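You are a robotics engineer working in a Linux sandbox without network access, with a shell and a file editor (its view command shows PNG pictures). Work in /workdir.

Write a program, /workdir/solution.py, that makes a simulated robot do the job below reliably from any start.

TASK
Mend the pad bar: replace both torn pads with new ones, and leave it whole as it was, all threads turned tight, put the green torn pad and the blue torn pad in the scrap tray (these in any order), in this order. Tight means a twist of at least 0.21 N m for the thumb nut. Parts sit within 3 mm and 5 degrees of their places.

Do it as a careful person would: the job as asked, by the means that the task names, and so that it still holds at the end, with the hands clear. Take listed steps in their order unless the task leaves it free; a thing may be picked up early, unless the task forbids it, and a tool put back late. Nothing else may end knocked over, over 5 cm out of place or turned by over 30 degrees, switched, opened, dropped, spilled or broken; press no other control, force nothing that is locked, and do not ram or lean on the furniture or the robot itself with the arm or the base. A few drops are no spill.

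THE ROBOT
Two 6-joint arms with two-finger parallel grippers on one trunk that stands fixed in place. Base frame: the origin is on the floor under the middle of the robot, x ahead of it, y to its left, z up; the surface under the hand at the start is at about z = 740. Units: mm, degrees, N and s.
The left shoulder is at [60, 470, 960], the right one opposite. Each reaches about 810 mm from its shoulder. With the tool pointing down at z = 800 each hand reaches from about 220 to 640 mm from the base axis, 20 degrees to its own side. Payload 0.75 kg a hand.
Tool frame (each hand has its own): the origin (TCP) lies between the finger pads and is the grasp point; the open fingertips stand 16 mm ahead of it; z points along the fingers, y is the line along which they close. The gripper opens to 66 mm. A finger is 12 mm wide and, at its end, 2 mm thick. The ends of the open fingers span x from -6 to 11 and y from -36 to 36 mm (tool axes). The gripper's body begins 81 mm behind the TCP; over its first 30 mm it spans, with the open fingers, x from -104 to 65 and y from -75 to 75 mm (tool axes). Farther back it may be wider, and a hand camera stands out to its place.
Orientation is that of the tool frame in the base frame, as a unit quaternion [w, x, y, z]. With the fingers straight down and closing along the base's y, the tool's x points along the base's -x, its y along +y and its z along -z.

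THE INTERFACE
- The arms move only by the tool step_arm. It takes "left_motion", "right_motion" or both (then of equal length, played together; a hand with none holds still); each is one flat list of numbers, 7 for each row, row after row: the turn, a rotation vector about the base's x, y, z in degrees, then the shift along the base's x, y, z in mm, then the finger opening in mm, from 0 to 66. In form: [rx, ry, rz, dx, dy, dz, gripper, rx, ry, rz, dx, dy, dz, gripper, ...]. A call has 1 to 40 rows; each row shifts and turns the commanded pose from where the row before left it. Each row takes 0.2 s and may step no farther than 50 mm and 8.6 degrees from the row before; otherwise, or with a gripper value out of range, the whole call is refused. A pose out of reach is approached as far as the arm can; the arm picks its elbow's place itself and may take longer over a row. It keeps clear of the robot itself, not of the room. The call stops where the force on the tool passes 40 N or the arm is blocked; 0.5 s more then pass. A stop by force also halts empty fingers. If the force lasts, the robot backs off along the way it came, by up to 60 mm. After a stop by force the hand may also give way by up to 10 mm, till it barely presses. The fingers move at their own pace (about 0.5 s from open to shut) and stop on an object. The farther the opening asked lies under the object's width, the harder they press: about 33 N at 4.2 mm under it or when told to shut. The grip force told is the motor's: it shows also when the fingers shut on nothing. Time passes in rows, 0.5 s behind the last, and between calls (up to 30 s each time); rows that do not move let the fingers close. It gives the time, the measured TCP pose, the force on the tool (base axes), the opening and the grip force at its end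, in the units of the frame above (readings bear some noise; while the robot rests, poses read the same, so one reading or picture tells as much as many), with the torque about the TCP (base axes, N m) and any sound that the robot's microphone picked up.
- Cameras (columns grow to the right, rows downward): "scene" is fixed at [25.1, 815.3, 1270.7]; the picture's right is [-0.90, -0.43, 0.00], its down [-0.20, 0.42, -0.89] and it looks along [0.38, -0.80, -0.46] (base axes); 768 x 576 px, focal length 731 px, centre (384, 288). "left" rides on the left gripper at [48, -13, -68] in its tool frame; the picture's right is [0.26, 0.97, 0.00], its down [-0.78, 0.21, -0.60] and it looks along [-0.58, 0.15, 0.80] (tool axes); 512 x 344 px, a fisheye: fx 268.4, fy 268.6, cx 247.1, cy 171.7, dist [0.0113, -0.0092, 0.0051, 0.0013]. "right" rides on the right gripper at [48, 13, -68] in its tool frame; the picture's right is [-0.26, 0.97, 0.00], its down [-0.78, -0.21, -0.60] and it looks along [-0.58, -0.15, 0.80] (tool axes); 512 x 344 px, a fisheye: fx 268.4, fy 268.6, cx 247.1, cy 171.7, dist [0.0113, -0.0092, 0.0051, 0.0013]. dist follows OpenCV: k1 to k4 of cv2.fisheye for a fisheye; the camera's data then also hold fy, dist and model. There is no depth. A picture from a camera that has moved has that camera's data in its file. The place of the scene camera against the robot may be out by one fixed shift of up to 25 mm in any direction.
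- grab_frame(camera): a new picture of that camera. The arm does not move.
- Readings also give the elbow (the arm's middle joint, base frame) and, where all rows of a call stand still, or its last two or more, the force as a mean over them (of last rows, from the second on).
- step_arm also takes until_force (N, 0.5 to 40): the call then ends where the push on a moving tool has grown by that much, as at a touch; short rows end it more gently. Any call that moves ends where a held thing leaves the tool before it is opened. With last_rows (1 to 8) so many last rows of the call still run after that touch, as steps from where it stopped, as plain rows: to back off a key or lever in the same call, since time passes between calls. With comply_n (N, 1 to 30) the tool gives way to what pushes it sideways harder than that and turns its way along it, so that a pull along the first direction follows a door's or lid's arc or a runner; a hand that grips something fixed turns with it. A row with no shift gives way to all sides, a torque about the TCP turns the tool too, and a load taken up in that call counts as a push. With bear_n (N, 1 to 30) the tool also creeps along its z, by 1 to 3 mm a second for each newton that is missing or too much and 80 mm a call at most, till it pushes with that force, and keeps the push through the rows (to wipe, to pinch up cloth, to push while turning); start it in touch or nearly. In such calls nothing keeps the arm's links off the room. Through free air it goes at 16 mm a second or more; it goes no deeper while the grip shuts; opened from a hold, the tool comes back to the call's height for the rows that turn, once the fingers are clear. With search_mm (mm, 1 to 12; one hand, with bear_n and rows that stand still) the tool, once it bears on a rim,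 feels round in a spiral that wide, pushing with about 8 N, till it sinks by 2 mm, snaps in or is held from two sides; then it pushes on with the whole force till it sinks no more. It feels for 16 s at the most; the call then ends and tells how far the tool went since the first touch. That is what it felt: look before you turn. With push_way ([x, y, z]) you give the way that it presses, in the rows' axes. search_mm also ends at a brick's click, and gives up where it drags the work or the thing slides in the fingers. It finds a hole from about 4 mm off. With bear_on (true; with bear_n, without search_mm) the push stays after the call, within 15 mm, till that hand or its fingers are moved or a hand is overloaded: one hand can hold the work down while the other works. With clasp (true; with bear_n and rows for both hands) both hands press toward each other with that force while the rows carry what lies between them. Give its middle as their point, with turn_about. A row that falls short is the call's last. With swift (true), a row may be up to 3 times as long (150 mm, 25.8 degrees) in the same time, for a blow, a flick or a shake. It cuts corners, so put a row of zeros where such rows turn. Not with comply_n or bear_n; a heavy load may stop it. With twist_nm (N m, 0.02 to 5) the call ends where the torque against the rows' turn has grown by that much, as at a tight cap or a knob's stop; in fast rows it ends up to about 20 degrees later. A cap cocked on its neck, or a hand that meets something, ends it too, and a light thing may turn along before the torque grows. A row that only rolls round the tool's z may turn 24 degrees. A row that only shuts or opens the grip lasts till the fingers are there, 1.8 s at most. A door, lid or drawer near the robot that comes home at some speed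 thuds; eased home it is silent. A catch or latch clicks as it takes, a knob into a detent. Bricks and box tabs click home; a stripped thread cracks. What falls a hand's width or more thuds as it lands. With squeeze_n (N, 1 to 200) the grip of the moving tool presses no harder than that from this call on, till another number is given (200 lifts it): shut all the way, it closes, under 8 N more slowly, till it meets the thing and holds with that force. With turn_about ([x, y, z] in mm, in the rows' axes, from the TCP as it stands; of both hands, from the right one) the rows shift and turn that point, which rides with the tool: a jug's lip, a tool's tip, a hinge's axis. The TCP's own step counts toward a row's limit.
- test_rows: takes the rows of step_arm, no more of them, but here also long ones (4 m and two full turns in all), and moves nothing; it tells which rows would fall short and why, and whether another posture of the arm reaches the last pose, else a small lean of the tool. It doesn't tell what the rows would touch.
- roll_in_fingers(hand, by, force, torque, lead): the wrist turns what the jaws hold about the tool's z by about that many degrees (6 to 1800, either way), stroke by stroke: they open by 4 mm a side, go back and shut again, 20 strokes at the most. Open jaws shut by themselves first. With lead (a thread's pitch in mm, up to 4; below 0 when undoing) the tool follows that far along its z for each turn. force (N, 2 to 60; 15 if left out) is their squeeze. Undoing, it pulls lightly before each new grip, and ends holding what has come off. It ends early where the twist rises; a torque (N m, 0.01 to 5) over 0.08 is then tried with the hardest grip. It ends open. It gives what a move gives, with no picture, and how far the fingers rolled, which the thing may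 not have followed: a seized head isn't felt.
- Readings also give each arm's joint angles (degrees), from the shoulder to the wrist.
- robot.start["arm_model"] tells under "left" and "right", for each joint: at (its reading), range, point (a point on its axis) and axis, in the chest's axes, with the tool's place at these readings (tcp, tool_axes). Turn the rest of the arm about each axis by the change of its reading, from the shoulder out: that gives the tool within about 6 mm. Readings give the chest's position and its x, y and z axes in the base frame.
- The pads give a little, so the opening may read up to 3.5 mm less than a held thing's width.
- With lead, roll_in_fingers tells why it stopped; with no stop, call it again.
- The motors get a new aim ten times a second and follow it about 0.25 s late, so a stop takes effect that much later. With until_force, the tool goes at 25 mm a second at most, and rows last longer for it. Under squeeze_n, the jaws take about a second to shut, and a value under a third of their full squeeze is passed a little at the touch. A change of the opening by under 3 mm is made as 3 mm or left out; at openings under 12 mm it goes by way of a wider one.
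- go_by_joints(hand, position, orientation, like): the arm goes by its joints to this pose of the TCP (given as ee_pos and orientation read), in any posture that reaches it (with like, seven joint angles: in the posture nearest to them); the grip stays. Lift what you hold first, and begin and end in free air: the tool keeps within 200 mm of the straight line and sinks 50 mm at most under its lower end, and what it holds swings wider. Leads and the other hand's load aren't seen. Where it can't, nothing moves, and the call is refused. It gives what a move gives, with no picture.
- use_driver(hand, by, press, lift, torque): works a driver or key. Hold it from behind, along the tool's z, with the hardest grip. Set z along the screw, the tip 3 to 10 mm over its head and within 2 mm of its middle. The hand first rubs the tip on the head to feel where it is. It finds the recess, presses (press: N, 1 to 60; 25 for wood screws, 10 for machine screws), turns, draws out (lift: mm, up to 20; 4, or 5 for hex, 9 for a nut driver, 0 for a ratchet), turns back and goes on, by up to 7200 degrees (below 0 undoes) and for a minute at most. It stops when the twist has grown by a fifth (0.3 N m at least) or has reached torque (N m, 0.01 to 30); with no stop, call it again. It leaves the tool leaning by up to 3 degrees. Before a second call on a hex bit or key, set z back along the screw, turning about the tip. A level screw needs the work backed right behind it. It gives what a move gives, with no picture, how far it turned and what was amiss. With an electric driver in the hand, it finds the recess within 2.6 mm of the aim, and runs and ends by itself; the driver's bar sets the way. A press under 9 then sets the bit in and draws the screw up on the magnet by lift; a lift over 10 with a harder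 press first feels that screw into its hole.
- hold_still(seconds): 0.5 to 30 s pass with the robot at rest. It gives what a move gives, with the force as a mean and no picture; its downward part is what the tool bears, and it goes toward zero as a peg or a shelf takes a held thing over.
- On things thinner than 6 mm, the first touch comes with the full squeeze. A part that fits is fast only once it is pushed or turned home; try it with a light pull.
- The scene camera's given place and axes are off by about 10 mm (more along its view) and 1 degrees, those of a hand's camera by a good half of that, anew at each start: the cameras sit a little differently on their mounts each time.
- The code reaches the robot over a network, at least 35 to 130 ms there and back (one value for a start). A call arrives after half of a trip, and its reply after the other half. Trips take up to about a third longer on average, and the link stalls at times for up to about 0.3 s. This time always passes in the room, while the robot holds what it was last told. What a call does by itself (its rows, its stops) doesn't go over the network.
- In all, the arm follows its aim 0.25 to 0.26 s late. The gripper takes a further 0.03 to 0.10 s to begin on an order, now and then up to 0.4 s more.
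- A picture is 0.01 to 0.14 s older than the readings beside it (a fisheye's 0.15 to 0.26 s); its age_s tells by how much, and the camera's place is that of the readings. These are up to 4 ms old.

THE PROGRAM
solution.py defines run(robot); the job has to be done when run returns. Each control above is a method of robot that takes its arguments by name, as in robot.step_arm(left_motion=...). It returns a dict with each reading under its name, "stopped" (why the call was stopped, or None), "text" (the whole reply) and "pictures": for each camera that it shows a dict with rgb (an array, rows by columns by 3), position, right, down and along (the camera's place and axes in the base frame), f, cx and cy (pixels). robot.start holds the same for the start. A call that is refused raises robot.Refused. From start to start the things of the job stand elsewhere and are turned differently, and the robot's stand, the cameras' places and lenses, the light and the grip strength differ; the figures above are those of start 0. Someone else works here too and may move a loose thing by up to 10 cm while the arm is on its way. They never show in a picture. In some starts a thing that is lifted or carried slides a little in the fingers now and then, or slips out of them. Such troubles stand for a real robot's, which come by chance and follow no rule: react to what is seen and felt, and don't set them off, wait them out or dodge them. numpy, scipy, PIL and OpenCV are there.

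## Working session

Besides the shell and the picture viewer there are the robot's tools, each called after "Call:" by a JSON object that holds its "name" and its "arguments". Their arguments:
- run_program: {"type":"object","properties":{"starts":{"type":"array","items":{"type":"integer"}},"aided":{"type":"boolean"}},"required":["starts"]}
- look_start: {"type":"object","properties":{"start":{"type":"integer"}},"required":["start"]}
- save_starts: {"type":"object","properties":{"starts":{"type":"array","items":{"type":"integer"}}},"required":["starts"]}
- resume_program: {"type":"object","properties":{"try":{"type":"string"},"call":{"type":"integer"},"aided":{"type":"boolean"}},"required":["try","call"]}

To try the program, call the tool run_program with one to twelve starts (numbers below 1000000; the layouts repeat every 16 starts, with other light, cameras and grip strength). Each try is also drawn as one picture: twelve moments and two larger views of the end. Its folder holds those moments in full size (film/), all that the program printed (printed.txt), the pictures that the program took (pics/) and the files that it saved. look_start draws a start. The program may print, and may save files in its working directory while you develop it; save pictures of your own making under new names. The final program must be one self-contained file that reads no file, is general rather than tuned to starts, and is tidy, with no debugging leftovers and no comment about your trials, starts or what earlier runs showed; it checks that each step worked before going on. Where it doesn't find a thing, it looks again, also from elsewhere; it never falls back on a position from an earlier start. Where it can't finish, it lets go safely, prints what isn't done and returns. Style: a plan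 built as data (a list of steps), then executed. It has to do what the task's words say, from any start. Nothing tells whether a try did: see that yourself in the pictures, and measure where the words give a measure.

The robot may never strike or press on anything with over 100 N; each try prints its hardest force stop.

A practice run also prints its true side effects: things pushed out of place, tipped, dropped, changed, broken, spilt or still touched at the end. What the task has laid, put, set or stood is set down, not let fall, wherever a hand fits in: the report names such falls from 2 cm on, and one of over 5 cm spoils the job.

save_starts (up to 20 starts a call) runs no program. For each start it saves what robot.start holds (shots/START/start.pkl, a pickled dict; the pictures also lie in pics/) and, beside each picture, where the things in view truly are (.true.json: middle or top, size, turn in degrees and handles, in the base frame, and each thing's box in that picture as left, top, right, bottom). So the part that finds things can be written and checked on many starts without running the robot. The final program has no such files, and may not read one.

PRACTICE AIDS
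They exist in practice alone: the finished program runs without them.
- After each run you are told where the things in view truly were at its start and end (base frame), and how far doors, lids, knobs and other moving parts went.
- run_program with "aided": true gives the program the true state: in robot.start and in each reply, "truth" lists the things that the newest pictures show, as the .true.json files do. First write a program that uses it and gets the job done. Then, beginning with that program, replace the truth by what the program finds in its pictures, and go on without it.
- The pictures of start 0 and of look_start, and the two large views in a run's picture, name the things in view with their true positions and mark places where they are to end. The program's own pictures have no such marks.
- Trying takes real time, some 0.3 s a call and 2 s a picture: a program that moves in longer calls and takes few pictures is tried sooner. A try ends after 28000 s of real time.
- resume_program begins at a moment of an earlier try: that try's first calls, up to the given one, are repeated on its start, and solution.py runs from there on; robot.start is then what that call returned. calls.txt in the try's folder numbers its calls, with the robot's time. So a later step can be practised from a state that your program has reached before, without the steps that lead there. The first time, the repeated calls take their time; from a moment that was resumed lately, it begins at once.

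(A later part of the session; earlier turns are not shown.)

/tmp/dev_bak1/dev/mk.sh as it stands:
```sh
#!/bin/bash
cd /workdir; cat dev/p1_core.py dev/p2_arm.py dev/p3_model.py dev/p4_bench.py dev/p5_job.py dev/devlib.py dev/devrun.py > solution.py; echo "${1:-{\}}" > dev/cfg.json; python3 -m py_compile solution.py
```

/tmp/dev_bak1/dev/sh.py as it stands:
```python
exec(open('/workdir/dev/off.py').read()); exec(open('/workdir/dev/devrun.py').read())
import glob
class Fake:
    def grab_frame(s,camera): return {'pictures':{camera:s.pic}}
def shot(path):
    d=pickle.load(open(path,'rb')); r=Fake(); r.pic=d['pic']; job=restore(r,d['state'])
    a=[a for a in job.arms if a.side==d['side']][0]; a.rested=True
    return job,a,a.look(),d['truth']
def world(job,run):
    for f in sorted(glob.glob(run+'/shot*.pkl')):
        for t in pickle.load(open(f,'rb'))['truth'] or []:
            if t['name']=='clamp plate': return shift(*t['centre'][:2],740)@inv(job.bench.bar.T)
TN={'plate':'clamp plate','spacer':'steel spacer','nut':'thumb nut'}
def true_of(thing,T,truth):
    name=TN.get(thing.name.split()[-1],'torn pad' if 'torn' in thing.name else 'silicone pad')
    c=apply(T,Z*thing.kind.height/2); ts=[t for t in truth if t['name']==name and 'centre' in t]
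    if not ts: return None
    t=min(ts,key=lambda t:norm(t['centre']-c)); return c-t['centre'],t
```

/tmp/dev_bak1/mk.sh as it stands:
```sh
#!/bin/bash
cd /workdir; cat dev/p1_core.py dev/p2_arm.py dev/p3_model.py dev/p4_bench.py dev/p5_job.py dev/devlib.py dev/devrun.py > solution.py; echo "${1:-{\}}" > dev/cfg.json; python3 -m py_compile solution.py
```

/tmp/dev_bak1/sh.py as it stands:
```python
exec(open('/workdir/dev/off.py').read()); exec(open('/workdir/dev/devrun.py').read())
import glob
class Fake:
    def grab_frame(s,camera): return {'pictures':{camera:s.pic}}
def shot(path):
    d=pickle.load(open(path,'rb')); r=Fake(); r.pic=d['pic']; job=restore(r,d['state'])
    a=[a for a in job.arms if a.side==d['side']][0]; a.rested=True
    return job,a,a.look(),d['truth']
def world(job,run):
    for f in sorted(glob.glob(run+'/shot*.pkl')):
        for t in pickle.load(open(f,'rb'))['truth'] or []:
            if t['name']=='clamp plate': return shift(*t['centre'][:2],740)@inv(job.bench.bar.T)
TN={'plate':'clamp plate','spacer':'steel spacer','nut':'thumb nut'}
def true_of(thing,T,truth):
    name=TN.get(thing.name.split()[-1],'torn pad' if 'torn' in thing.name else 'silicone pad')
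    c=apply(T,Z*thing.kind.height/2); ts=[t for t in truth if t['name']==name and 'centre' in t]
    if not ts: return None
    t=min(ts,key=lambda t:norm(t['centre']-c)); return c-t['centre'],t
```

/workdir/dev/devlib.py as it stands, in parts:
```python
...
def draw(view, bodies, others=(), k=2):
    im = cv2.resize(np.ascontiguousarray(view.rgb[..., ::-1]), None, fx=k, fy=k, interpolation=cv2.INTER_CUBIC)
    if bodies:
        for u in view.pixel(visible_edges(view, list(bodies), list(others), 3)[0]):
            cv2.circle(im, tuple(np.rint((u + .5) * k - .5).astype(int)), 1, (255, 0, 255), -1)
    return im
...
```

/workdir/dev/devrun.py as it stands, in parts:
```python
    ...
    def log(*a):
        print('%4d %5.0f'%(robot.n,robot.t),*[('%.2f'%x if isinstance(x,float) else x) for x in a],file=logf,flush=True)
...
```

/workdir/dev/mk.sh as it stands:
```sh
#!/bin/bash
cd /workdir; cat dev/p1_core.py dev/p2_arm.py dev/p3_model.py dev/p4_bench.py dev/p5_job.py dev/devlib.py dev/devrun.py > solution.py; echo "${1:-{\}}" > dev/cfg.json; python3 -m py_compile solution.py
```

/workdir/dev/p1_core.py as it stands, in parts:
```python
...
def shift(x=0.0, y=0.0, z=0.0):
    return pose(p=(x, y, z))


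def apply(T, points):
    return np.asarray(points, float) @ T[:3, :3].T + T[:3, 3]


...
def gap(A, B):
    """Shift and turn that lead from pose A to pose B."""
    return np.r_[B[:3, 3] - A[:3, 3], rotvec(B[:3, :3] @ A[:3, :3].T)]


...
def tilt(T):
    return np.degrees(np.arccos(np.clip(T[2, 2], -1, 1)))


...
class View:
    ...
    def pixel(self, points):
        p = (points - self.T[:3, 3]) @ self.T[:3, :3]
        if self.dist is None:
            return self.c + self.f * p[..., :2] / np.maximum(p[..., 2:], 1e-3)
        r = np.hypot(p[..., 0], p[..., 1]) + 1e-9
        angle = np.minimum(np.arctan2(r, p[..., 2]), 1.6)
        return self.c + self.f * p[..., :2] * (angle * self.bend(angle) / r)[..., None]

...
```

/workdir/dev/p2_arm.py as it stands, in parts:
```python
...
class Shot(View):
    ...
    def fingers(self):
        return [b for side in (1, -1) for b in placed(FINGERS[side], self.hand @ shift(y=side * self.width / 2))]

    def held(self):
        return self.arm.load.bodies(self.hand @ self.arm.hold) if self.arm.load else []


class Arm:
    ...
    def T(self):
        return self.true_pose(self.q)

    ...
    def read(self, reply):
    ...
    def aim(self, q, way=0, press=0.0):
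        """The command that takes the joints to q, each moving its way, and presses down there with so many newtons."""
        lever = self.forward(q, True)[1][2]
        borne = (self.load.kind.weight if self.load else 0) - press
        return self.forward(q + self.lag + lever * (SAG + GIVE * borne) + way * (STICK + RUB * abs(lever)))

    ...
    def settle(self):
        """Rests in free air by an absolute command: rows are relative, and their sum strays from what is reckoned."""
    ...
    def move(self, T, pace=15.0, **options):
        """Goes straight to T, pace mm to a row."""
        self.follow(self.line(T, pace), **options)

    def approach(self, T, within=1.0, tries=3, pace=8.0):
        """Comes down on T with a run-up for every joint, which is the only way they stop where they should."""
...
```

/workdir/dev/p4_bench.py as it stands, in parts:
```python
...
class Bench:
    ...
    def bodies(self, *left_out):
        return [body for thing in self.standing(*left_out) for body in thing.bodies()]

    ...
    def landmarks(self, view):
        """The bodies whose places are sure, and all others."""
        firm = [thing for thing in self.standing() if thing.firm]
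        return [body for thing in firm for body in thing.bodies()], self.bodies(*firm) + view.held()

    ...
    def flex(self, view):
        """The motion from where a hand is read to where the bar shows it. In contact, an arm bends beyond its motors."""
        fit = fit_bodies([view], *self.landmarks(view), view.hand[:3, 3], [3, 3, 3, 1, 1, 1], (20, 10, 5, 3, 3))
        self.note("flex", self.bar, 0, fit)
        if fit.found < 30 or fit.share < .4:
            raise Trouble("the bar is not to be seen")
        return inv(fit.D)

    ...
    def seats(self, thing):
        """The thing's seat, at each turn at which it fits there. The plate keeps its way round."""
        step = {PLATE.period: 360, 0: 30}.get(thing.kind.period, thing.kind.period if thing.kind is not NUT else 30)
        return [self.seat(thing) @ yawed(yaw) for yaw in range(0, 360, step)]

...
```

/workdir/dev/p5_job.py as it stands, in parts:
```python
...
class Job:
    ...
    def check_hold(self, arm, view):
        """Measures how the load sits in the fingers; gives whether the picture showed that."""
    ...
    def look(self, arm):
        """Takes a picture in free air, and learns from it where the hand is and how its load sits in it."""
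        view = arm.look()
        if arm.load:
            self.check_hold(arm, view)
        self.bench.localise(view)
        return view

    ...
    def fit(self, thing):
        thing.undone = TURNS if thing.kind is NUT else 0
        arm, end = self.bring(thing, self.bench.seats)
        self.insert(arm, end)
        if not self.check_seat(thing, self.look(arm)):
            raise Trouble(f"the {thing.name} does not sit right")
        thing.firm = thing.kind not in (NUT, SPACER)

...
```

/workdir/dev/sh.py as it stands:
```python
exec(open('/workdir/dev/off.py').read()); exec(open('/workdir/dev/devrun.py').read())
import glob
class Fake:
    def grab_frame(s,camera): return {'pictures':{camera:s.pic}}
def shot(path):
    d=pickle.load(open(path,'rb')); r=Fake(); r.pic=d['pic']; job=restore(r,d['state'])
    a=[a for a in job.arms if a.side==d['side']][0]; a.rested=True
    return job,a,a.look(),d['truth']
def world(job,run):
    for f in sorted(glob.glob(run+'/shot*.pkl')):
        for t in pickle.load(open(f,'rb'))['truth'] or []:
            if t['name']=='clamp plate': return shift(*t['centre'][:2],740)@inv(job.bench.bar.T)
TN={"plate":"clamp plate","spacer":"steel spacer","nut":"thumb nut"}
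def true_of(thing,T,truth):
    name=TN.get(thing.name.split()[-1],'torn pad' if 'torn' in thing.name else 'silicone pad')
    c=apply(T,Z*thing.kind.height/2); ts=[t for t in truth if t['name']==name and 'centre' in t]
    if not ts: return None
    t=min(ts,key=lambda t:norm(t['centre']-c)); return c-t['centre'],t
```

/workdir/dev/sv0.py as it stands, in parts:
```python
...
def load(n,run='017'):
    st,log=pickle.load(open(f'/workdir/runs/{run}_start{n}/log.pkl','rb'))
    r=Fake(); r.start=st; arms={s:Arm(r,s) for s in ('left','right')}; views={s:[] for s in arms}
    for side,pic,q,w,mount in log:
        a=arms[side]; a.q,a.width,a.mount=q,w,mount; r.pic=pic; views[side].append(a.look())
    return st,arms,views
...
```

```bash
cd /workdir; cat > dev/tr.py <<'EOF'
import sys,glob,pickle
# tr.py run name from to : truth changes
last={}
for f in sorted(glob.glob('/workdir/runs/'+sys.argv[1]+'/shot*.pkl')):
    n=int(f[-8:-4])
    if int(sys.argv[3])<=n<=int(sys.argv[4]):
        for t in pickle.load(open(f,'rb'))['truth'] or []:
            if any(k in t['name'] for k in sys.argv[2].split(',')) and 'centre' in t:
                s=(t['name'],*map(int,t['centre']),int(t['yaw']),t['tilt'],*map(int,t['foot_top_z']))
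                if s not in last: print(n,*s)
                last[s]=1
EOF
python3 dev/tr.py 044_start72 silicone,plate 480 640; grep -E "insert new|seat new" runs/044_start72/log.txt | cut -c1-140;  python3 dev/tr.py 044_start72 silicone,plate 1130 1260 | tail -22; grep -E "insert plate" runs/044_start72/log.txt | tail -4 | cut -c1-140
```

```text
485 silicone pad 401 183 763 43 0 740 786
485 silicone pad 535 232 783 -90 0 760 806
485 silicone pad 535 168 783 -90 0 760 806
485 silicone pad 374 -19 791 147 1 768 815
485 clamp plate 481 540 744 -135 0 740 748
488 silicone pad 536 109 827 90 1 803 851
495 silicone pad 535 106 788 90 1 764 811
498 silicone pad 536 106 804 90 1 780 827
505 silicone pad 536 107 788 90 1 764 812
508 silicone pad 536 108 804 89 1 780 828
515 silicone pad 535 107 788 90 1 764 812
518 silicone pad 536 106 806 90 1 782 830
525 silicone pad 536 106 788 90 1 764 812
530 silicone pad 536 105 785 90 5 760 811
541 silicone pad 400 184 790 43 0 767 814
544 silicone pad 534 300 827 0 2 803 851
551 silicone pad 534 297 784 0 2 760 808
556 silicone pad 534 297 783 0 0 760 806
567 clamp plate 478 538 766 -135 1 759 773
570 clamp plate 532 195 837 -91 1 832 843
576 clamp plate 534 201 812 -90 0 808 816
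579 silicone pad 536 104 785 90 5 760 810
579 clamp plate 536 200 778 -90 1 771 786
582 clamp plate 536 200 833 -90 1 825 840
589 clamp plate 534 201 814 -90 1 809 820
592 silicone pad 535 296 783 0 0 760 806
592 clamp plate 535 200 779 -90 1 771 787
595 clamp plate 534 200 831 -90 2 824 839
600 clamp plate 534 201 814 -90 1 809 819
603 silicone pad 535 296 783 0 0 760 807
603 clamp plate 535 200 779 -90 1 771 786
606 clamp plate 536 199 832 -90 1 824 839
611 clamp plate 536 202 820 -90 1 816 825
614 clamp plate 535 201 831 -90 1 826 836
621 clamp plate 534 201 813 -90 1 808 818
624 silicone pad 535 104 785 90 5 760 810
624 clamp plate 534 200 779 -90 1 771 786
627 clamp plate 534 201 832 -91 1 825 838
634 clamp plate 535 200 815 -90 1 810 820
637 clamp plate 535 200 779 -90 1 772 786
640 clamp plate 536 199 832 -90 2 824 840
 495   829 insert new blue pad [-0.06  0.19  6.75] [ 0.04 -0.11  1.37] [-0.19 -0.92  0.93 -1.59  1.03  0.19]
 505   841 insert new blue pad [ 0.51 -0.09  9.07] [ 1.4  -0.53  1.06] [ 0.92 -0.27  0.85 -0.45  0.31 -0.51]
 515   854 insert new blue pad [ 0.62 -0.45  7.49] [ 0.88 -0.27  1.  ] [ 0.45 -0.19  1.01 -0.14  0.36 -0.59]
 525   866 insert new blue pad [-0.11 -0.04  8.19] [ 0.61 -1.61  0.52] [ 0.65 -0.83  0.92 -0.47  0.37 -0.52]
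 530   871 seat new blue pad [-0.1   0.57  0.  ] 1.27
 551   903 insert new green pad [ 0.05 -0.74  8.86] [-0.8  -0.81 -1.77] [-1.37 -0.35 -1.34 -0.15  0.92  1.02]
 556   908 seat new green pad [-0.92  0.41 -0.95] 0.55
1158 clamp plate 533 197 836 -91 0 831 840
1165 clamp plate 535 200 814 -90 3 803 825
1168 clamp plate 534 199 831 -90 3 820 842
1175 clamp plate 535 200 814 -90 0 808 819
1178 clamp plate 535 199 779 -90 1 773 785
1181 clamp plate 535 199 834 -90 0 829 839
1188 clamp plate 535 197 820 -90 1 816 825
1191 clamp plate 534 198 832 -91 1 826 838
1198 clamp plate 537 201 815 -91 2 806 825
1201 clamp plate 536 201 832 -91 2 822 842
1208 clamp plate 534 198 820 -91 0 816 825
1211 clamp plate 534 199 833 -91 1 828 838
1218 clamp plate 537 197 820 -91 1 816 825
1221 clamp plate 538 199 832 -90 1 827 837
1228 clamp plate 535 201 814 -90 1 807 821
1231 silicone pad 535 296 783 0 0 760 806
1234 clamp plate 535 200 832 -91 1 825 840
1240 clamp plate 536 196 821 -90 1 817 826
1243 clamp plate 536 197 832 -91 1 827 837
1250 clamp plate 536 200 813 -91 3 801 825
1253 clamp plate 536 200 831 -91 3 820 842
1260 clamp plate 536 197 822 -91 1 817 827
1260  1869 insert plate [-0.32 -0.5  48.03] [ 3.19 -3.59 45.69] [-1.08 -1.12 45.78 -0.31 -0.35 -0.36]
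1270  1881 insert plate [-1.58  0.9  45.  ] [ 0.55 -0.04 43.81] [ 0.08 -0.32 44.11 -0.29  0.05 -0.16]
1280  1894 insert plate [ 0.44 -0.15 47.06] [ 0.23 -1.   38.51] [-0.13  1.79 38.06  0.38  0.07  0.17]
1283  1897 insert plate [ 0.44 -0.15 47.06] [ 0.71 -0.84  1.22] [-0.08  1.69 -0.09 -0.14  0.72 -0.26]
```

```bash
cd /workdir; cat > dev/x9.py <<'EOF'
arm=[a for a in job.arms if a.load][0]; thing=arm.load; W=world(job,'/workdir/runs/'+cfg['resume'].split('/')[0])
goal=min(job.bench.seats(thing),key=lambda T:norm(gap(T,arm.T@arm.hold)[3:])); entry=thing.kind.entry
def tru():
    r=true_of(thing,W@goal,robot.grab_frame(camera=arm.side)['truth']); return r and (-r[0],r[1]['tilt'],r[1]['yaw'])
for off in cfg['offs']:
    job.look(arm)
    hand=shift(*off[:2])@goal@inv(arm.hold)
    arm.approach(shift(z=entry+3.5)@hand,.7,4); p0=arm.p; t0=robot.t
    r=robot.step_arm(**{arm.side+'_motion':[0]*7*off[4]},bear_n=off[2],search_mm=off[3],push_way=[0,0,-1]); arm.read(r); arm.command=arm.aim(arm.q); arm.rested=True
    log(off,'dt',robot.t-t0,'moved',arm.p-p0,'F',arm.force,'w',arm.width,tru(),'\n    ',[l for l in r['text'].split('\n') if not l.startswith(('left_','right_','chest','t:'))])
    log('    gauge',gap(goal,job.bench.flex(v:=arm.look())@v.hand@arm.hold),job.check_hold(arm,v))
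    arm.move(shift(z=entry+16)@hand,4,free=False); arm.settle()
EOF
dev/mk.sh '{"resume":"044_start72/shot0488","exec":"/workdir/dev/x9.py","offs":[[0,0,8,5,3],[0,-2,8,5,3],[2,0,8,5,3],[-2,-4,8,5,3],[0,1,8,5,3],[0,0,5,5,3],[2,-4,5,5,3],[-2,0,12,6,3]]}'
```

```text
(no output)
```

Call:
{"name": "resume_program", "arguments": {"try": "044_start72", "call": 488, "aided": true}}

```text
start 72: the program crashed; ended at 844 s after 8 calls; force stops 1, the hardest at 40 N; side effects: pb pad blue is still touched; picture: runs/045_start72/film.png
truly, at the start (base frame, mm): silicone pad middle [401.0, 183.0, 763.0], turned 43.0 degrees; silicone pad middle [535.0, 232.0, 783.0], turned -90.0 degrees; silicone pad middle [535.0, 168.0, 783.0], turned -90.0 degrees; silicone pad middle [476.0, -139.0, 763.0], turned 162.0 degrees; clamp plate middle [535.0, 200.0, 776.0], turned -90.0 degrees; steel spacer middle [535.0, 342.0, 792.0], turned -90.0 degrees; steel spacer middle [535.0, 58.0, 792.0], turned -90.0 degrees; thumb nut middle [535.0, 342.0, 813.0], turned -90.0 degrees; thumb nut middle [535.0, 58.0, 813.0], turned -90.0 degrees; torn pad middle [535.0, 296.0, 783.0], turned -90.0 degrees; torn pad middle [535.0, 104.0, 783.0], turned -90.0 degrees; scrap tray top [610.0, -125.0, 744.0], turned -90.0 degrees; scrap tray middle [610.0, -125.0, 755.0], turned -90.0 degrees
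truly, at the end (base frame, mm): silicone pad middle [401.0, 183.0, 763.0], turned 43.0 degrees; silicone pad middle [535.0, 232.0, 783.0], turned -90.0 degrees; silicone pad middle [535.0, 168.0, 783.0], turned -90.0 degrees; silicone pad middle [533.0, 105.0, 784.0], turned 90.0 degrees; clamp plate middle [481.0, 540.0, 744.0], turned -135.0 degrees; steel spacer middle [432.0, 279.0, 752.0], turned -90.0 degrees; steel spacer middle [435.0, 112.0, 752.0], turned -16.0 degrees; thumb nut middle [521.0, 454.0, 749.0], turned 60.0 degrees; thumb nut middle [578.0, -12.0, 749.0], turned -50.0 degrees; torn pad middle [425.0, 356.0, 763.0], turned -90.0 degrees; torn pad middle [356.0, 271.0, 763.0], turned -165.0 degrees; pad bar leaflet middle [725.0, 254.0, 873.0], turned -85.0 degrees; scrap tray middle [610.0, -125.0, 755.0], turned -90.0 degrees
Traceback (most recent call last):
  File "solution.py", line 1611, in run
    if cfg.get('exec'): exec(open(cfg['exec']).read(),{**globals(),**locals()}); return
                        ~~~~^^^^^^^^^^^^^^^^^^^^^^^^^^^^^^^^^^^^^^^^^^^^^^^^^^^
  File "<string>", line 12, in <module>
  File "solution.py", line 682, in move
    self.follow(self.line(T, pace), **options)
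    ~~~~~~~~~~~^^^^^^^^^^^^^^^^^^^^^^^^^^^^^^^
  File "solution.py", line 661, in follow
    self.send(commands)
    ~~~~~~~~~^^^^^^^^^^
  File "solution.py", line 629, in send
    raise Trouble(f"the {self.side} arm stopped: {reply['stopped'].split(': ', 1)[-1].split(';')[0]}")
<run_path>.Trouble: the left arm stopped: the force on the tool passed its limit at 40 N (the readings are from after the stop)
```

```bash
cd /workdir; grep -v -E "refit|localise|flex" runs/045_start72/log.txt | cut -c1-420
```

```text
 489   818 hold new blue pad [ 0.32  0.33  1.63 -0.17  1.49 -0.07]
 494   842 [0, 0, 8, 5, 3] dt 17.80 moved [  1.02  -2.68 -11.76] F [ 9.1 -7.   8.4] w 45.00 (array([ 2., -1., -0.]), 1, 90.0) 
     ["left joints allow a turn about the tool's z of: [110.0, -240.0]", 'the left tool went since the first touch: [0.8, -2.2, -4.6]']
 495   842 hold new blue pad [-0.5   0.44  1.64 -0.61  0.28 -0.42]
 495   842     gauge [ 1.04 -3.18 -3.68 -0.1   1.43 -0.18] True
```

```bash
cd /workdir; cat > dev/x9.py <<'EOF'
arm=[a for a in job.arms if a.load][0]; thing=arm.load; W=world(job,'/workdir/runs/'+cfg['resume'].split('/')[0])
goal=min(job.bench.seats(thing),key=lambda T:norm(gap(T,arm.T@arm.hold)[3:])); entry=thing.kind.entry
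def tru():
    r=true_of(thing,W@goal,robot.grab_frame(camera=arm.side)['truth']); return r and (-r[0],r[1]['tilt'],r[1]['yaw'])
for off in cfg['offs']:
    job.look(arm)
    hand=shift(*off[:2])@goal@inv(arm.hold)
    arm.approach(shift(z=entry+3.5)@hand,.7,4); p0=arm.p; t0=robot.t
    r=robot.step_arm(**{arm.side+'_motion':[0]*7*off[4]},bear_n=off[2],search_mm=off[3],push_way=[0,0,-1]); arm.read(r); arm.command=arm.aim(arm.q); arm.rested=True
    log(off,'dt',robot.t-t0,'moved',arm.p-p0,'F',arm.force,'w',arm.width,tru(),'\n    ',[l for l in r['text'].split('\n') if not l.startswith(('left_','right_','chest','t:'))])
    p1=arm.p
    for k in range(9):
        r=robot.step_arm(**{arm.side+'_motion':[0,0,0,0,0,3,0]}); arm.read(r); log('   up',arm.p-p1,arm.force,r['stopped'])
    log('  ',tru()); arm.settle(); log('  settled',arm.p-p1)
EOF
dev/mk.sh '{"resume":"044_start72/shot0488","exec":"/workdir/dev/x9.py","offs":[[0,0,8,5,3],[0,-2,8,5,3],[2,0,8,5,3]]}'
```

```text
(no output)
```

Call:
{"name": "resume_program", "arguments": {"try": "044_start72", "call": 488, "aided": true}}

```text
start 72: the program ran to its end; ended at 915 s after 52 calls; force stops 1, the hardest at 40 N; side effects: pb pad blue is still touched; picture: runs/046_start72/film.png
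truly, at the start (base frame, mm): silicone pad middle [401.0, 183.0, 763.0], turned 43.0 degrees; silicone pad middle [535.0, 232.0, 783.0], turned -90.0 degrees; silicone pad middle [535.0, 168.0, 783.0], turned -90.0 degrees; silicone pad middle [476.0, -139.0, 763.0], turned 162.0 degrees; clamp plate middle [535.0, 200.0, 776.0], turned -90.0 degrees; steel spacer middle [535.0, 342.0, 792.0], turned -90.0 degrees; steel spacer middle [535.0, 58.0, 792.0], turned -90.0 degrees; thumb nut middle [535.0, 342.0, 813.0], turned -90.0 degrees; thumb nut middle [535.0, 58.0, 813.0], turned -90.0 degrees; torn pad middle [535.0, 296.0, 783.0], turned -90.0 degrees; torn pad middle [535.0, 104.0, 783.0], turned -90.0 degrees; scrap tray top [610.0, -125.0, 744.0], turned -90.0 degrees; scrap tray middle [610.0, -125.0, 755.0], turned -90.0 degrees
truly, at the end (base frame, mm): silicone pad middle [401.0, 183.0, 763.0], turned 43.0 degrees; silicone pad middle [535.0, 232.0, 783.0], turned -90.0 degrees; silicone pad middle [535.0, 168.0, 783.0], turned -90.0 degrees; silicone pad middle [534.0, 104.0, 784.0], turned 89.0 degrees; clamp plate middle [481.0, 540.0, 744.0], turned -135.0 degrees; steel spacer middle [432.0, 279.0, 752.0], turned -90.0 degrees; steel spacer middle [435.0, 112.0, 752.0], turned -16.0 degrees; thumb nut middle [521.0, 454.0, 749.0], turned 60.0 degrees; thumb nut middle [578.0, -12.0, 749.0], turned -50.0 degrees; torn pad middle [425.0, 356.0, 763.0], turned -90.0 degrees; torn pad middle [356.0, 271.0, 763.0], turned -165.0 degrees; pad bar leaflet middle [725.0, 254.0, 873.0], turned -85.0 degrees; scrap tray middle [610.0, -125.0, 755.0], turned -90.0 degrees
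```

```bash
cd /workdir; grep -v -E "refit|localise|flex" runs/046_start72/log.txt | cut -c1-220
```

```text
 489   818 hold new blue pad [ 0.34  0.33  1.62 -0.16  1.52 -0.05]
 495   844 [0, 0, 8, 5, 3] dt 17.80 moved [-3.07 -0.45 -9.62] F [-4.1  4.6 13.6] w 45.00 (array([-2.,  1.,  2.]), 3, 90.0) 
     ["left joints allow a turn about the tool's z of: [100.0, -240.0]", 'the left tool went since the first touch: [-3.6, -0.3, -3.1]']
 496   845    up [-0.11  0.12 -0.  ] [-1.3  1.3 11.5] None
 497   846    up [-0.1   0.22 -0.  ] [ 2.  -0.7  8.1] None
 498   846    up [-0.2   0.31  0.1 ] [-2.7  2.3  6.3] None
 499   847    up [-0.18  0.3   0.18] [-0.3  0.3  3.6] None
 500   848    up [-0.3   0.32  0.29] [ 1.8 -1.3  0.3] None
 501   849    up [-0.29  0.42  0.31] [ 5.  -3.4 -2.1] None
 502   849    up [-0.39  0.53  0.42] [ 7.9 -5.5 -5.3] None
 503   850    up [-0.53  0.46  0.51] [ 9.8 -6.8 -7.6] None
 504   851    up [-0.61  0.44  0.7 ] [ 11.3  -9.7 -11.9] None
 505   851    (array([-2.,  1.,  2.]), 3, 90.0)
 506   852   settled [-0.2   0.42  0.86]
 507   852 hold new blue pad [-0.45  0.5   1.47 -0.63  0.1  -0.45]
 513   878 [0, -2, 8, 5, 3] dt 18.00 moved [-1.24  0.48 -7.32] F [ 20.4 -12.9   7.5] w 45.00 (array([-3.,  1.,  2.]), 3, 90.0) 
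     ["left joints allow a turn about the tool's z of: [100.0, -240.0]", 'the left tool went since the first touch: [-2.2, 1.6, 1.1]']
 514   878    up [-0.09  0.    0.1 ] [ 22.2 -14.4   4.7] None
 515   879    up [-0.19  0.12  0.19] [ 23.8 -15.8   1.8] None
 516   880    up [-0.19  0.12  0.29] [ 24.8 -17.   -0.7] None
 517   881    up [-0.29  0.13  0.4 ] [ 26.6 -17.5  -3.7] None
 518   881    up [-0.37  0.23  0.49] [ 26.2 -18.5  -5.8] None
 519   882    up [-0.71 -0.02  0.4 ] [ 19.8 -14.2  -8.9] None
 520   883    up [-0.71 -0.02  0.59] [ 29.3 -20.7 -11.9] None
 521   884    up [-0.38  0.05  0.78] [-7.1  4.2 -2.1] stopped in row 1 (left hand): the force on the tool passed its limit at 40 N (the readings are from after the stop); the commanded pose is now the measured one
 522   885    up [-0.38  0.05  0.87] [-5.4  4.8 -4.2] None
 523   885    (array([-3.,  1.,  2.]), 3, 90.0)
 524   886   settled [-0.21  0.    2.76]
 525   886 hold new blue pad [ 0.01  0.3   1.48 -0.13  1.27 -0.36]
 529   907 [2, 0, 8, 5, 3] dt 17.70 moved [ -2.41  -1.33 -11.71] F [-18.3   9.4  12.1] w 45.10 (array([-1., -0., -0.]), 0, 88.0) 
     ["left joints allow a turn about the tool's z of: [100.0, -240.0]", 'the left tool went since the first touch: [-2.0, -1.4, -4.3]', 'stops so far: 1, the hardest at 40 N']
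 530   908    up [0.1  0.   0.08] [-14.1   6.2   9.5] None
 531   909    up [ 0.09 -0.01  0.29] [-14.2   7.9   6. ] None
 532   910    up [ 0.17 -0.03  0.51] [-16.2   6.2   3.3] None
 533   910    up [0.35 0.08 0.51] [-12.9   5.9   3. ] None
 534   911    up [ 0.36 -0.03  0.61] [ 0.5 -3.3 -0.9] None
 535   912    up [0.24 0.07 0.71] [-0.7 -3.5 -3. ] None
 536   913    up [-0.07  0.01  0.82] [  8.1 -10.4  -5.2] None
 537   914    up [-0.35  0.13  0.9 ] [ 12.4 -13.2  -7.4] None
 538   914    up [-0.63  0.36  1.08] [-2.2 -3.3 -9.4] None
 539   914    (array([-1., -0.,  1.]), 1, 89.0)
 540   915   settled [-0.38 -0.07  1.28]
```

```bash
cd /workdir; cat > dev/gv.py <<'EOF'
exec(open('/workdir/dev/sh.py').read())
# gv.py out run:call ... : gauge overlay (brightened)
ims=[]
for arg in sys.argv[2:]:
    run,n=arg.split(':'); fs=sorted(glob.glob(f'/workdir/runs/{run}/shot*.pkl')); f=min(fs,key=lambda f:abs(int(f[-8:-4])-int(n)))
    job,a,v,tr=shot(f); job.bench.note=lambda w,t,s,fit: print('  ',w,fit.found,'%.2f'%fit.share,fit.x); W=world(job,'/workdir/runs/'+run)
    if a.load: job.check_hold(a,v)
    D=job.bench.flex(v); lm,oth=job.bench.landmarks(v); held=v.held()
    if a.load: print(f,true_of(a.load,W@D@v.hand@a.hold,tr))
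    v.rgb=(255*(v.rgb/255.)**.55).astype(np.uint8)
    ims.append(draw(v,[(s,inv(D)@T) for s,T in lm]+held,v.fingers()+[(s,inv(D)@T) for s,T in oth[:len(oth)-len(held)]],2))
cv2.imwrite(sys.argv[1],np.vstack(ims))
EOF
python3 dev/gv.py /tmp/a.png 044_start72:495 044_start72:530
```

```text
   refit 123 0.75 [ 0.24 -0.64 -1.45  0.03 -0.06  0.78]
   flex 190 0.82 [-0.15  0.27  0.67  0.23 -0.8   0.4 ]
/workdir/runs/044_start72/shot0495.pkl (array([ 0.25, -2.26, -4.08]), {'name': 'silicone pad', 'centre': [535.0, 106.0, 788.0], 'size': [48.0, 48.0, 46.0], 'yaw': 90.0, 'tilt': 1, 'foot_top_z': [764.0, 811.0]})
   flex 138 0.83 [-0.74 -2.12  0.16  1.47 -0.41  0.06]
```

View /tmp/a.png

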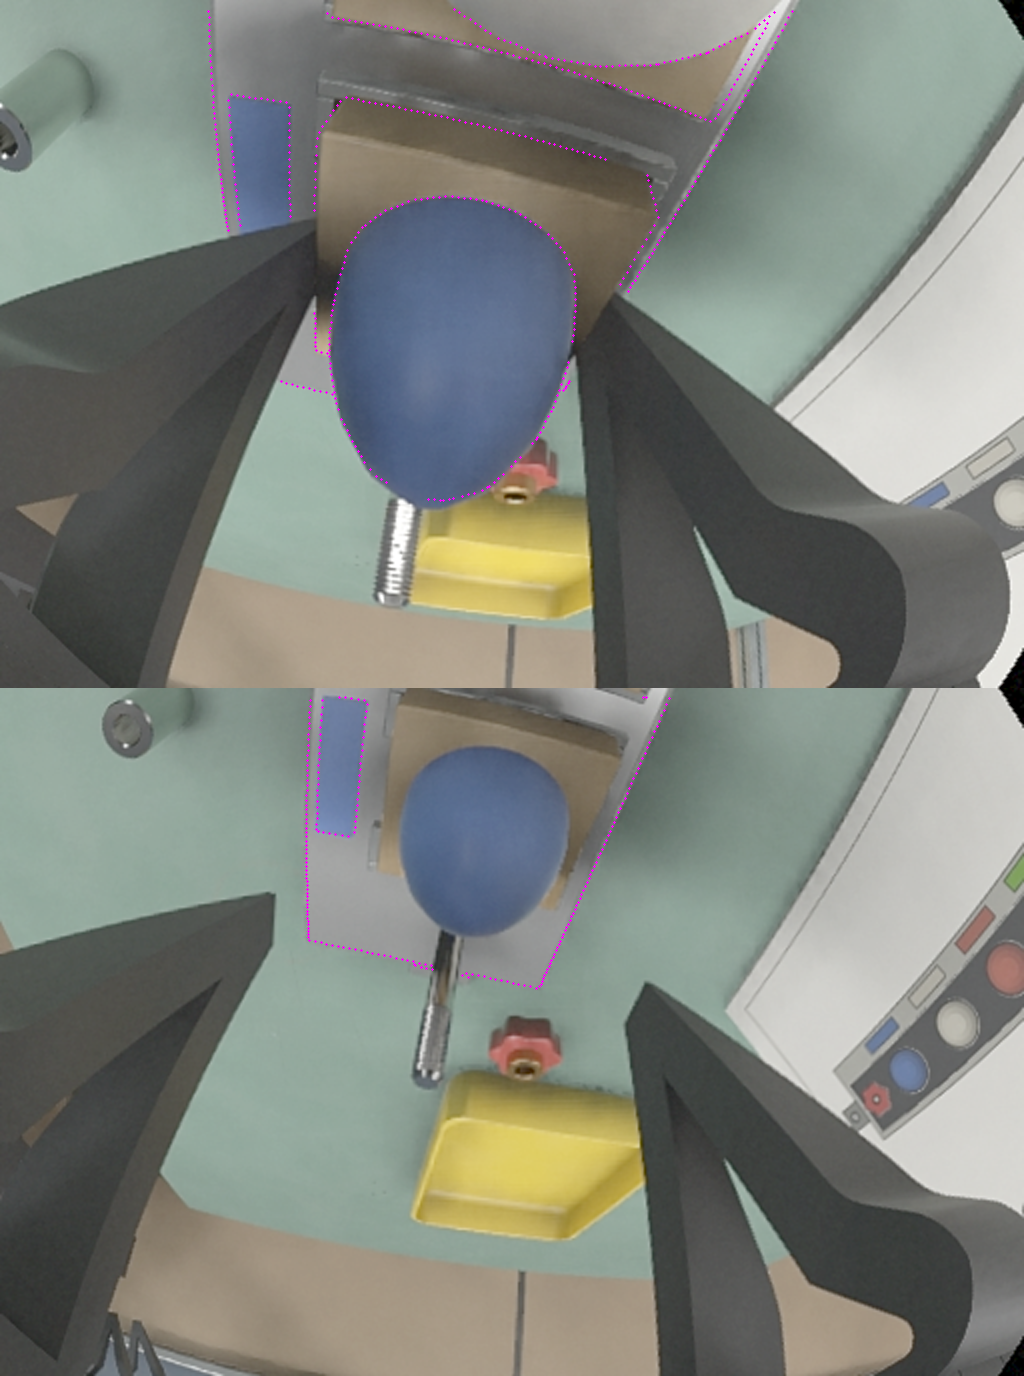

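```bash
cd /workdir; cat > dev/ge.py <<'EOF'
exec(open('/workdir/dev/sh.py').read())
import re,collections
def dataset(runs,pat):
    out=[]
    for d in sorted(sum((glob.glob('/workdir/runs/'+r) for r in runs.split()),[])):
        W=None; seen=collections.Counter()
        for l in open(d+'/log.txt'):
            m=re.match(r' *(\d+) +\d+ '+pat,l)
            if m:
                seen[m[2]]+=1
                if seen[m[2]]>4: continue
                job,a,v,tr=shot(d+'/shot%04d.pkl'%int(m[1]))
                if W is None: W=world(job,d)
                out.append((d[-2:]+':'+m[1],job,a,v,tr,W,job.things[m[2]]))
    return out
def gauge_errors(data,verbose=False):
    E=[]
    for name,job,a,v,tr,W,t in data:
        h,c=a.hold,a.caught; rec=[]; job.bench.note=lambda w,t,s,fit: rec.append(fit)
        ok=job.check_hold(a,v)
        try: T=W@job.bench.flex(v)@v.hand@a.hold
        except Trouble: continue
        r=true_of(t,T,tr); a.hold,a.caught=h,c
        if r and norm(r[0])<12:
            E.append([*r[0],rec[0].share,ok])
            if verbose: print(name,t.name,a.side,r[0],'share %.2f'%rec[0].share,rec[0].x,'lean %.0f'%(180-tilt(v.hand)))
    E=np.array(E); print(len(E),'mean',E.mean(0),'std',E[:,:3].std(0),'p90',np.percentile(abs(E[:,:3]),90,axis=0),'max',abs(E[:,:3]).max(0),'minshare %.2f'%E[:,3].min())
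EOF
cat > /tmp/t.py <<'EOF'
exec(open('/workdir/dev/ge.py').read())
data=dataset('044* 042*',r'insert (new \w+ pad)')
gauge_errors(data,True)
EOF
time python3 /tmp/t.py | cut -c1-130
```

```text
48:350 new blue pad left [ 0.07 -0.27 -3.01] share 0.80 [ 0.19 -0.56 -2.59  0.14  0.14  1.53] lean 9
48:375 new green pad left [-0.32 -0.88 -2.6 ] share 0.75 [ 0.37 -1.71 -1.46  1.55 -1.14 -0.03] lean 6
48:404 new green pad left [-0.26 -1.16 -2.22] share 0.72 [ 0.09 -0.23 -0.82  1.99  0.5   1.85] lean 2
58:487 new blue pad left [ 0.47 -0.11 -2.65] share 0.76 [-0.31  0.   -1.17  0.41  0.98 -0.38] lean 26
58:537 new blue pad left [ 0.44  0.12 -1.48] share 0.69 [ 0.16 -0.13 -0.1  -0.25 -0.31 -0.09] lean 19
58:591 new green pad left [ 0.11 -1.5  -2.16] share 0.86 [ 0.79  0.02 -0.77  2.74 -0.33 -0.53] lean 10
58:598 new green pad left [ 0.18 -1.51 -2.21] share 0.76 [ 0.56  0.2  -0.74  3.3   0.22 -1.73] lean 10
58:608 new green pad left [ 0.4  -1.37 -2.63] share 0.85 [-0.   -0.39  0.09 -1.73 -0.03  1.79] lean 10
58:634 new green pad left [ 0.03 -0.6  -1.99] share 0.77 [ 0.71 -0.11 -0.25  0.36 -0.17  0.45] lean 2
65:328 new blue pad left [ 0.47 -1.37 -3.53] share 0.84 [ 0.22  0.47  0.26  2.17 -0.56 -0.61] lean 2
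65:338 new blue pad left [ 0.34 -1.98 -3.22] share 0.85 [ 0.26  0.37  0.37  1.73 -0.82 -0.35] lean 2
65:348 new blue pad left [ 0.73 -1.43 -3.04] share 0.86 [ 0.06  0.1   0.64 -0.38 -0.22  2.07] lean 2
65:373 new green pad left [ 0.54 -3.62 -3.17] share 0.78 [ 0.31 -0.22 -0.24 -0.48 -0.31  0.79] lean 22
65:383 new green pad left [ 0.26 -3.66 -2.97] share 0.76 [ 0.39 -0.41  0.19 -1.03 -0.89  1.02] lean 22
65:391 new green pad left [ 0.13 -3.58 -3.2 ] share 0.76 [ 0.46 -0.33  0.48 -0.72 -1.31  1.37] lean 22
65:398 new green pad left [ 0.47 -3.39 -2.83] share 0.78 [ 0.43 -0.42  0.53 -0.93 -1.13  1.68] lean 23
67:489 new blue pad left [ 0.86 -1.04 -2.57] share 0.86 [ 0.71 -0.27 -2.05  1.99 -0.3   0.33] lean 2
67:498 new blue pad left [ 0.67 -1.1  -2.06] share 0.87 [ 0.59 -0.63 -1.67 -0.72 -0.24 -0.58] lean 1
67:508 new blue pad left [ 0.99 -1.28 -2.51] share 0.91 [ 0.51 -0.52 -1.96  0.4   0.26  1.54] lean 2
67:536 new green pad left [ 0.05 -0.17 -2.6 ] share 0.70 [ 0.18 -0.09 -0.01 -0.14 -0.92  0.36] lean 22
67:562 new green pad left [ 0.08 -1.83 -2.57] share 0.83 [ 0.43 -0.87 -0.44  0.78  0.4   1.43] lean 2
68:367 new blue pad right [ 0.18  3.07 -3.17] share 0.41 [ 0.43  0.64 -2.91 -3.28 -0.01  0.78] lean 15
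68:377 new blue pad right [-0.27  2.16 -2.48] share 0.43 [ 0.08 -0.03  0.05 -0.01 -0.45  0.16] lean 18
68:406 new green pad left [ 0.41 -0.46 -2.16] share 0.85 [ 0.72 -0.49 -1.7   0.99 -1.06  0.18] lean 9
68:413 new green pad left [ 0.46 -0.77 -2.31] share 0.81 [ 0.74 -0.55 -1.74  1.01 -1.08  0.2 ] lean 9
68:420 new green pad left [-0.31 -1.27 -2.32] share 0.85 [ 0.7  -0.43 -1.83  1.78 -0.9   0.17] lean 10
68:428 new green pad left [-0.62 -0.78 -2.08] share 0.85 [ 0.79 -0.47 -1.82  1.61 -1.11 -0.16] lean 9
69:333 new blue pad right [-1.31  0.57 -3.62] share 0.58 [-0.81  0.46 -1.29  2.25  0.58  0.1 ] lean 11
69:360 new green pad left [-0.05 -1.96 -2.79] share 0.73 [ 0.7   0.32 -2.12  1.2  -0.28  0.23] lean 2
69:368 new green pad left [ 0.02 -1.09 -2.66] share 0.83 [ 0.61  0.5  -2.14  1.71 -0.24  0.4 ] lean 2
69:378 new green pad left [ 0.7  -1.74 -2.7 ] share 0.74 [ 0.59  0.35 -1.98  0.55 -0.44  0.46] lean 2
69:385 new green pad left [ 0.46 -1.03 -2.62] share 0.75 [ 0.35  0.56 -1.92  1.17  0.28  0.15] lean 2
70:331 new blue pad left [ 0.93 -1.39 -2.15] share 0.92 [-0.04  0.    0.    1.71  0.69  0.74] lean 1
70:340 new blue pad left [ 1.11 -2.08 -1.72] share 0.93 [ 0.19  0.01 -0.03  3.05  0.08  0.08] lean 2
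70:350 new blue pad left [ 0.55 -1.5  -2.23] share 0.86 [ 0.17 -0.02 -0.43  1.02 -0.39  0.05] lean 4
70:379 new blue pad left [ 0.28 -0.91 -1.82] share 0.90 [ 0.77 -0.91  0.32  0.11 -0.46 -0.  ] lean 1
70:441 new green pad left [-1.95  1.86 -3.25] share 0.79 [-0.91  1.16 -0.95  0.5  -0.21 -0.2 ] lean 9
71:328 new blue pad left [ 0.69 -0.66 -2.7 ] share 0.78 [ 0.46 -0.62 -1.63  1.93 -0.24  0.65] lean 2
71:338 new blue pad left [ 0.58 -1.29 -2.77] share 0.77 [ 0.56 -0.71 -1.46  2.48 -0.77  0.1 ] lean 2
71:345 new blue pad left [ 2.07 -1.22 -2.71] share 0.73 [ 0.56 -0.68 -1.45  2.86 -0.82 -0.11] lean 3
71:355 new blue pad left [ 0.41 -0.52 -2.54] share 0.76 [ 0.57 -1.02 -1.15  0.23 -0.72  0.02] lean 3
71:419 new green pad left [ 1.01 -1.55 -1.97] share 0.84 [ 0.37 -2.13 -0.75  0.18  0.47  1.69] lean 2
72:495 new blue pad left [ 0.25 -2.26 -4.08] share 0.75 [ 0.24 -0.64 -1.45  0.03 -0.06  0.78] lean 16
72:505 new blue pad left [ 0.05 -2.98 -4.15] share 0.77 [ 0.25 -0.44 -1.7   1.29 -0.36  0.13] lean 16
72:515 new blue pad left [ 0.61 -3.07 -4.  ] share 0.76 [ 0.32 -0.32 -1.53  1.39 -0.48  0.09] lean 15
72:525 new blue pad left [-0.14 -2.55 -4.08] share 0.79 [ 0.29 -0.41 -1.65  1.38 -0.41  0.03] lean 16
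72:551 new green pad left [ 0.03 -1.39 -2.34] share 0.76 [-0.1   0.02  0.59 -0.23  0.27  1.49] lean 2
73:365 new blue pad right [ 0.17  2.57 -2.77] share 0.55 [ 0.13  0.91  0.39  3.5  -0.75 -0.39] lean 13
73:413 new green pad left [-0.17 -1.43 -2.27] share 0.83 [ 0.15 -0.22 -1.16  1.1   0.2   1.86] lean 1
75:330 new blue pad right [-0.9  -2.95 -5.29] share 0.62 [ 0.29  0.06 -1.24  0.81 -2.67 -0.23] lean 11
75:361 new blue pad left [ 0.84 -2.2  -4.09] share 0.77 [ 0.59 -0.5  -0.56  1.53 -0.47  0.36] lean 10
75:369 new blue pad left [ 0.5  -1.51 -3.86] share 0.86 [ 0.64 -1.01 -0.42 -0.62 -0.65  0.79] lean 10
75:376 new blue pad left [-1.24 -1.24 -3.57] share 0.69 [ 0.56 -0.7  -0.46  0.85 -0.34 -0.29] lean 10
75:420 new green pad left [ 0.02 -0.9  -1.86] share 0.82 [ 0.35  0.13 -1.97  0.56 -0.19  1.65] lean 2
76:345 new blue pad left [ 0.52 -0.9  -2.2 ] share 0.77 [ 0.74  0.2  -1.3   1.14 -0.43 -0.73] lean 2
76:352 new blue pad left [ 0.55 -0.78 -2.2 ] share 0.82 [ 0.41  0.22 -1.37  1.14  0.56  1.73] lean 2
76:377 new green pad left [ 0.3  -0.8  -1.85] share 0.75 [ 0.92 -1.05  0.86  1.4  -1.11  0.28] lean 2
79:332 new blue pad left [ 0.26 -0.77 -2.92] share 0.80 [ 0.44 -0.24 -1.71  0.67  0.21  1.65] lean 2
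79:385 new green pad left [ 0.17 -0.88 -2.37] share 0.75 [ 0.58 -1.15 -1.44  1.83  0.    0.55] lean 2
59 mean [ 0.24 -1.16 -2.74  0.78  1.  ] std [0.61 1.32 0.72] p90 [0.99 2.99 3.89] max [2.07 3.66 5.29] minshare 0.41
real	0m18.639s
user	0m26.833s
sys	0m0.605s
```

```bash
cd /workdir; cat > /tmp/t.py <<'EOF'
exec(open('/workdir/dev/ge.py').read())
data=dataset('044_start7[0-6] 044_start6[579]',r'hold (new \w+ pad)')
ims=[]
for name,job,a,v,tr,W,t in data[:60:7][:6]:
    job.check_hold(a,v); T=v.hand@a.hold
    v.rgb=(255*(v.rgb/255.)**.6).astype(np.uint8)
    im=draw(v,t.bodies(T),v.fingers(),3); u=(v.pixel(apply(T,Z*22))*3).astype(int)
    ims.append(cv2.copyMakeBorder(im,400,400,400,400,0)[u[1]+40:u[1]+760,u[0]+80:u[0]+720]); print(name)
cv2.imwrite('/tmp/a.png',np.vstack([np.hstack(ims[:3]),np.hstack(ims[3:6])]))
EOF
python3 /tmp/t.py
```

```text
65:321
65:376
67:536
69:360
70:411
71:384
```

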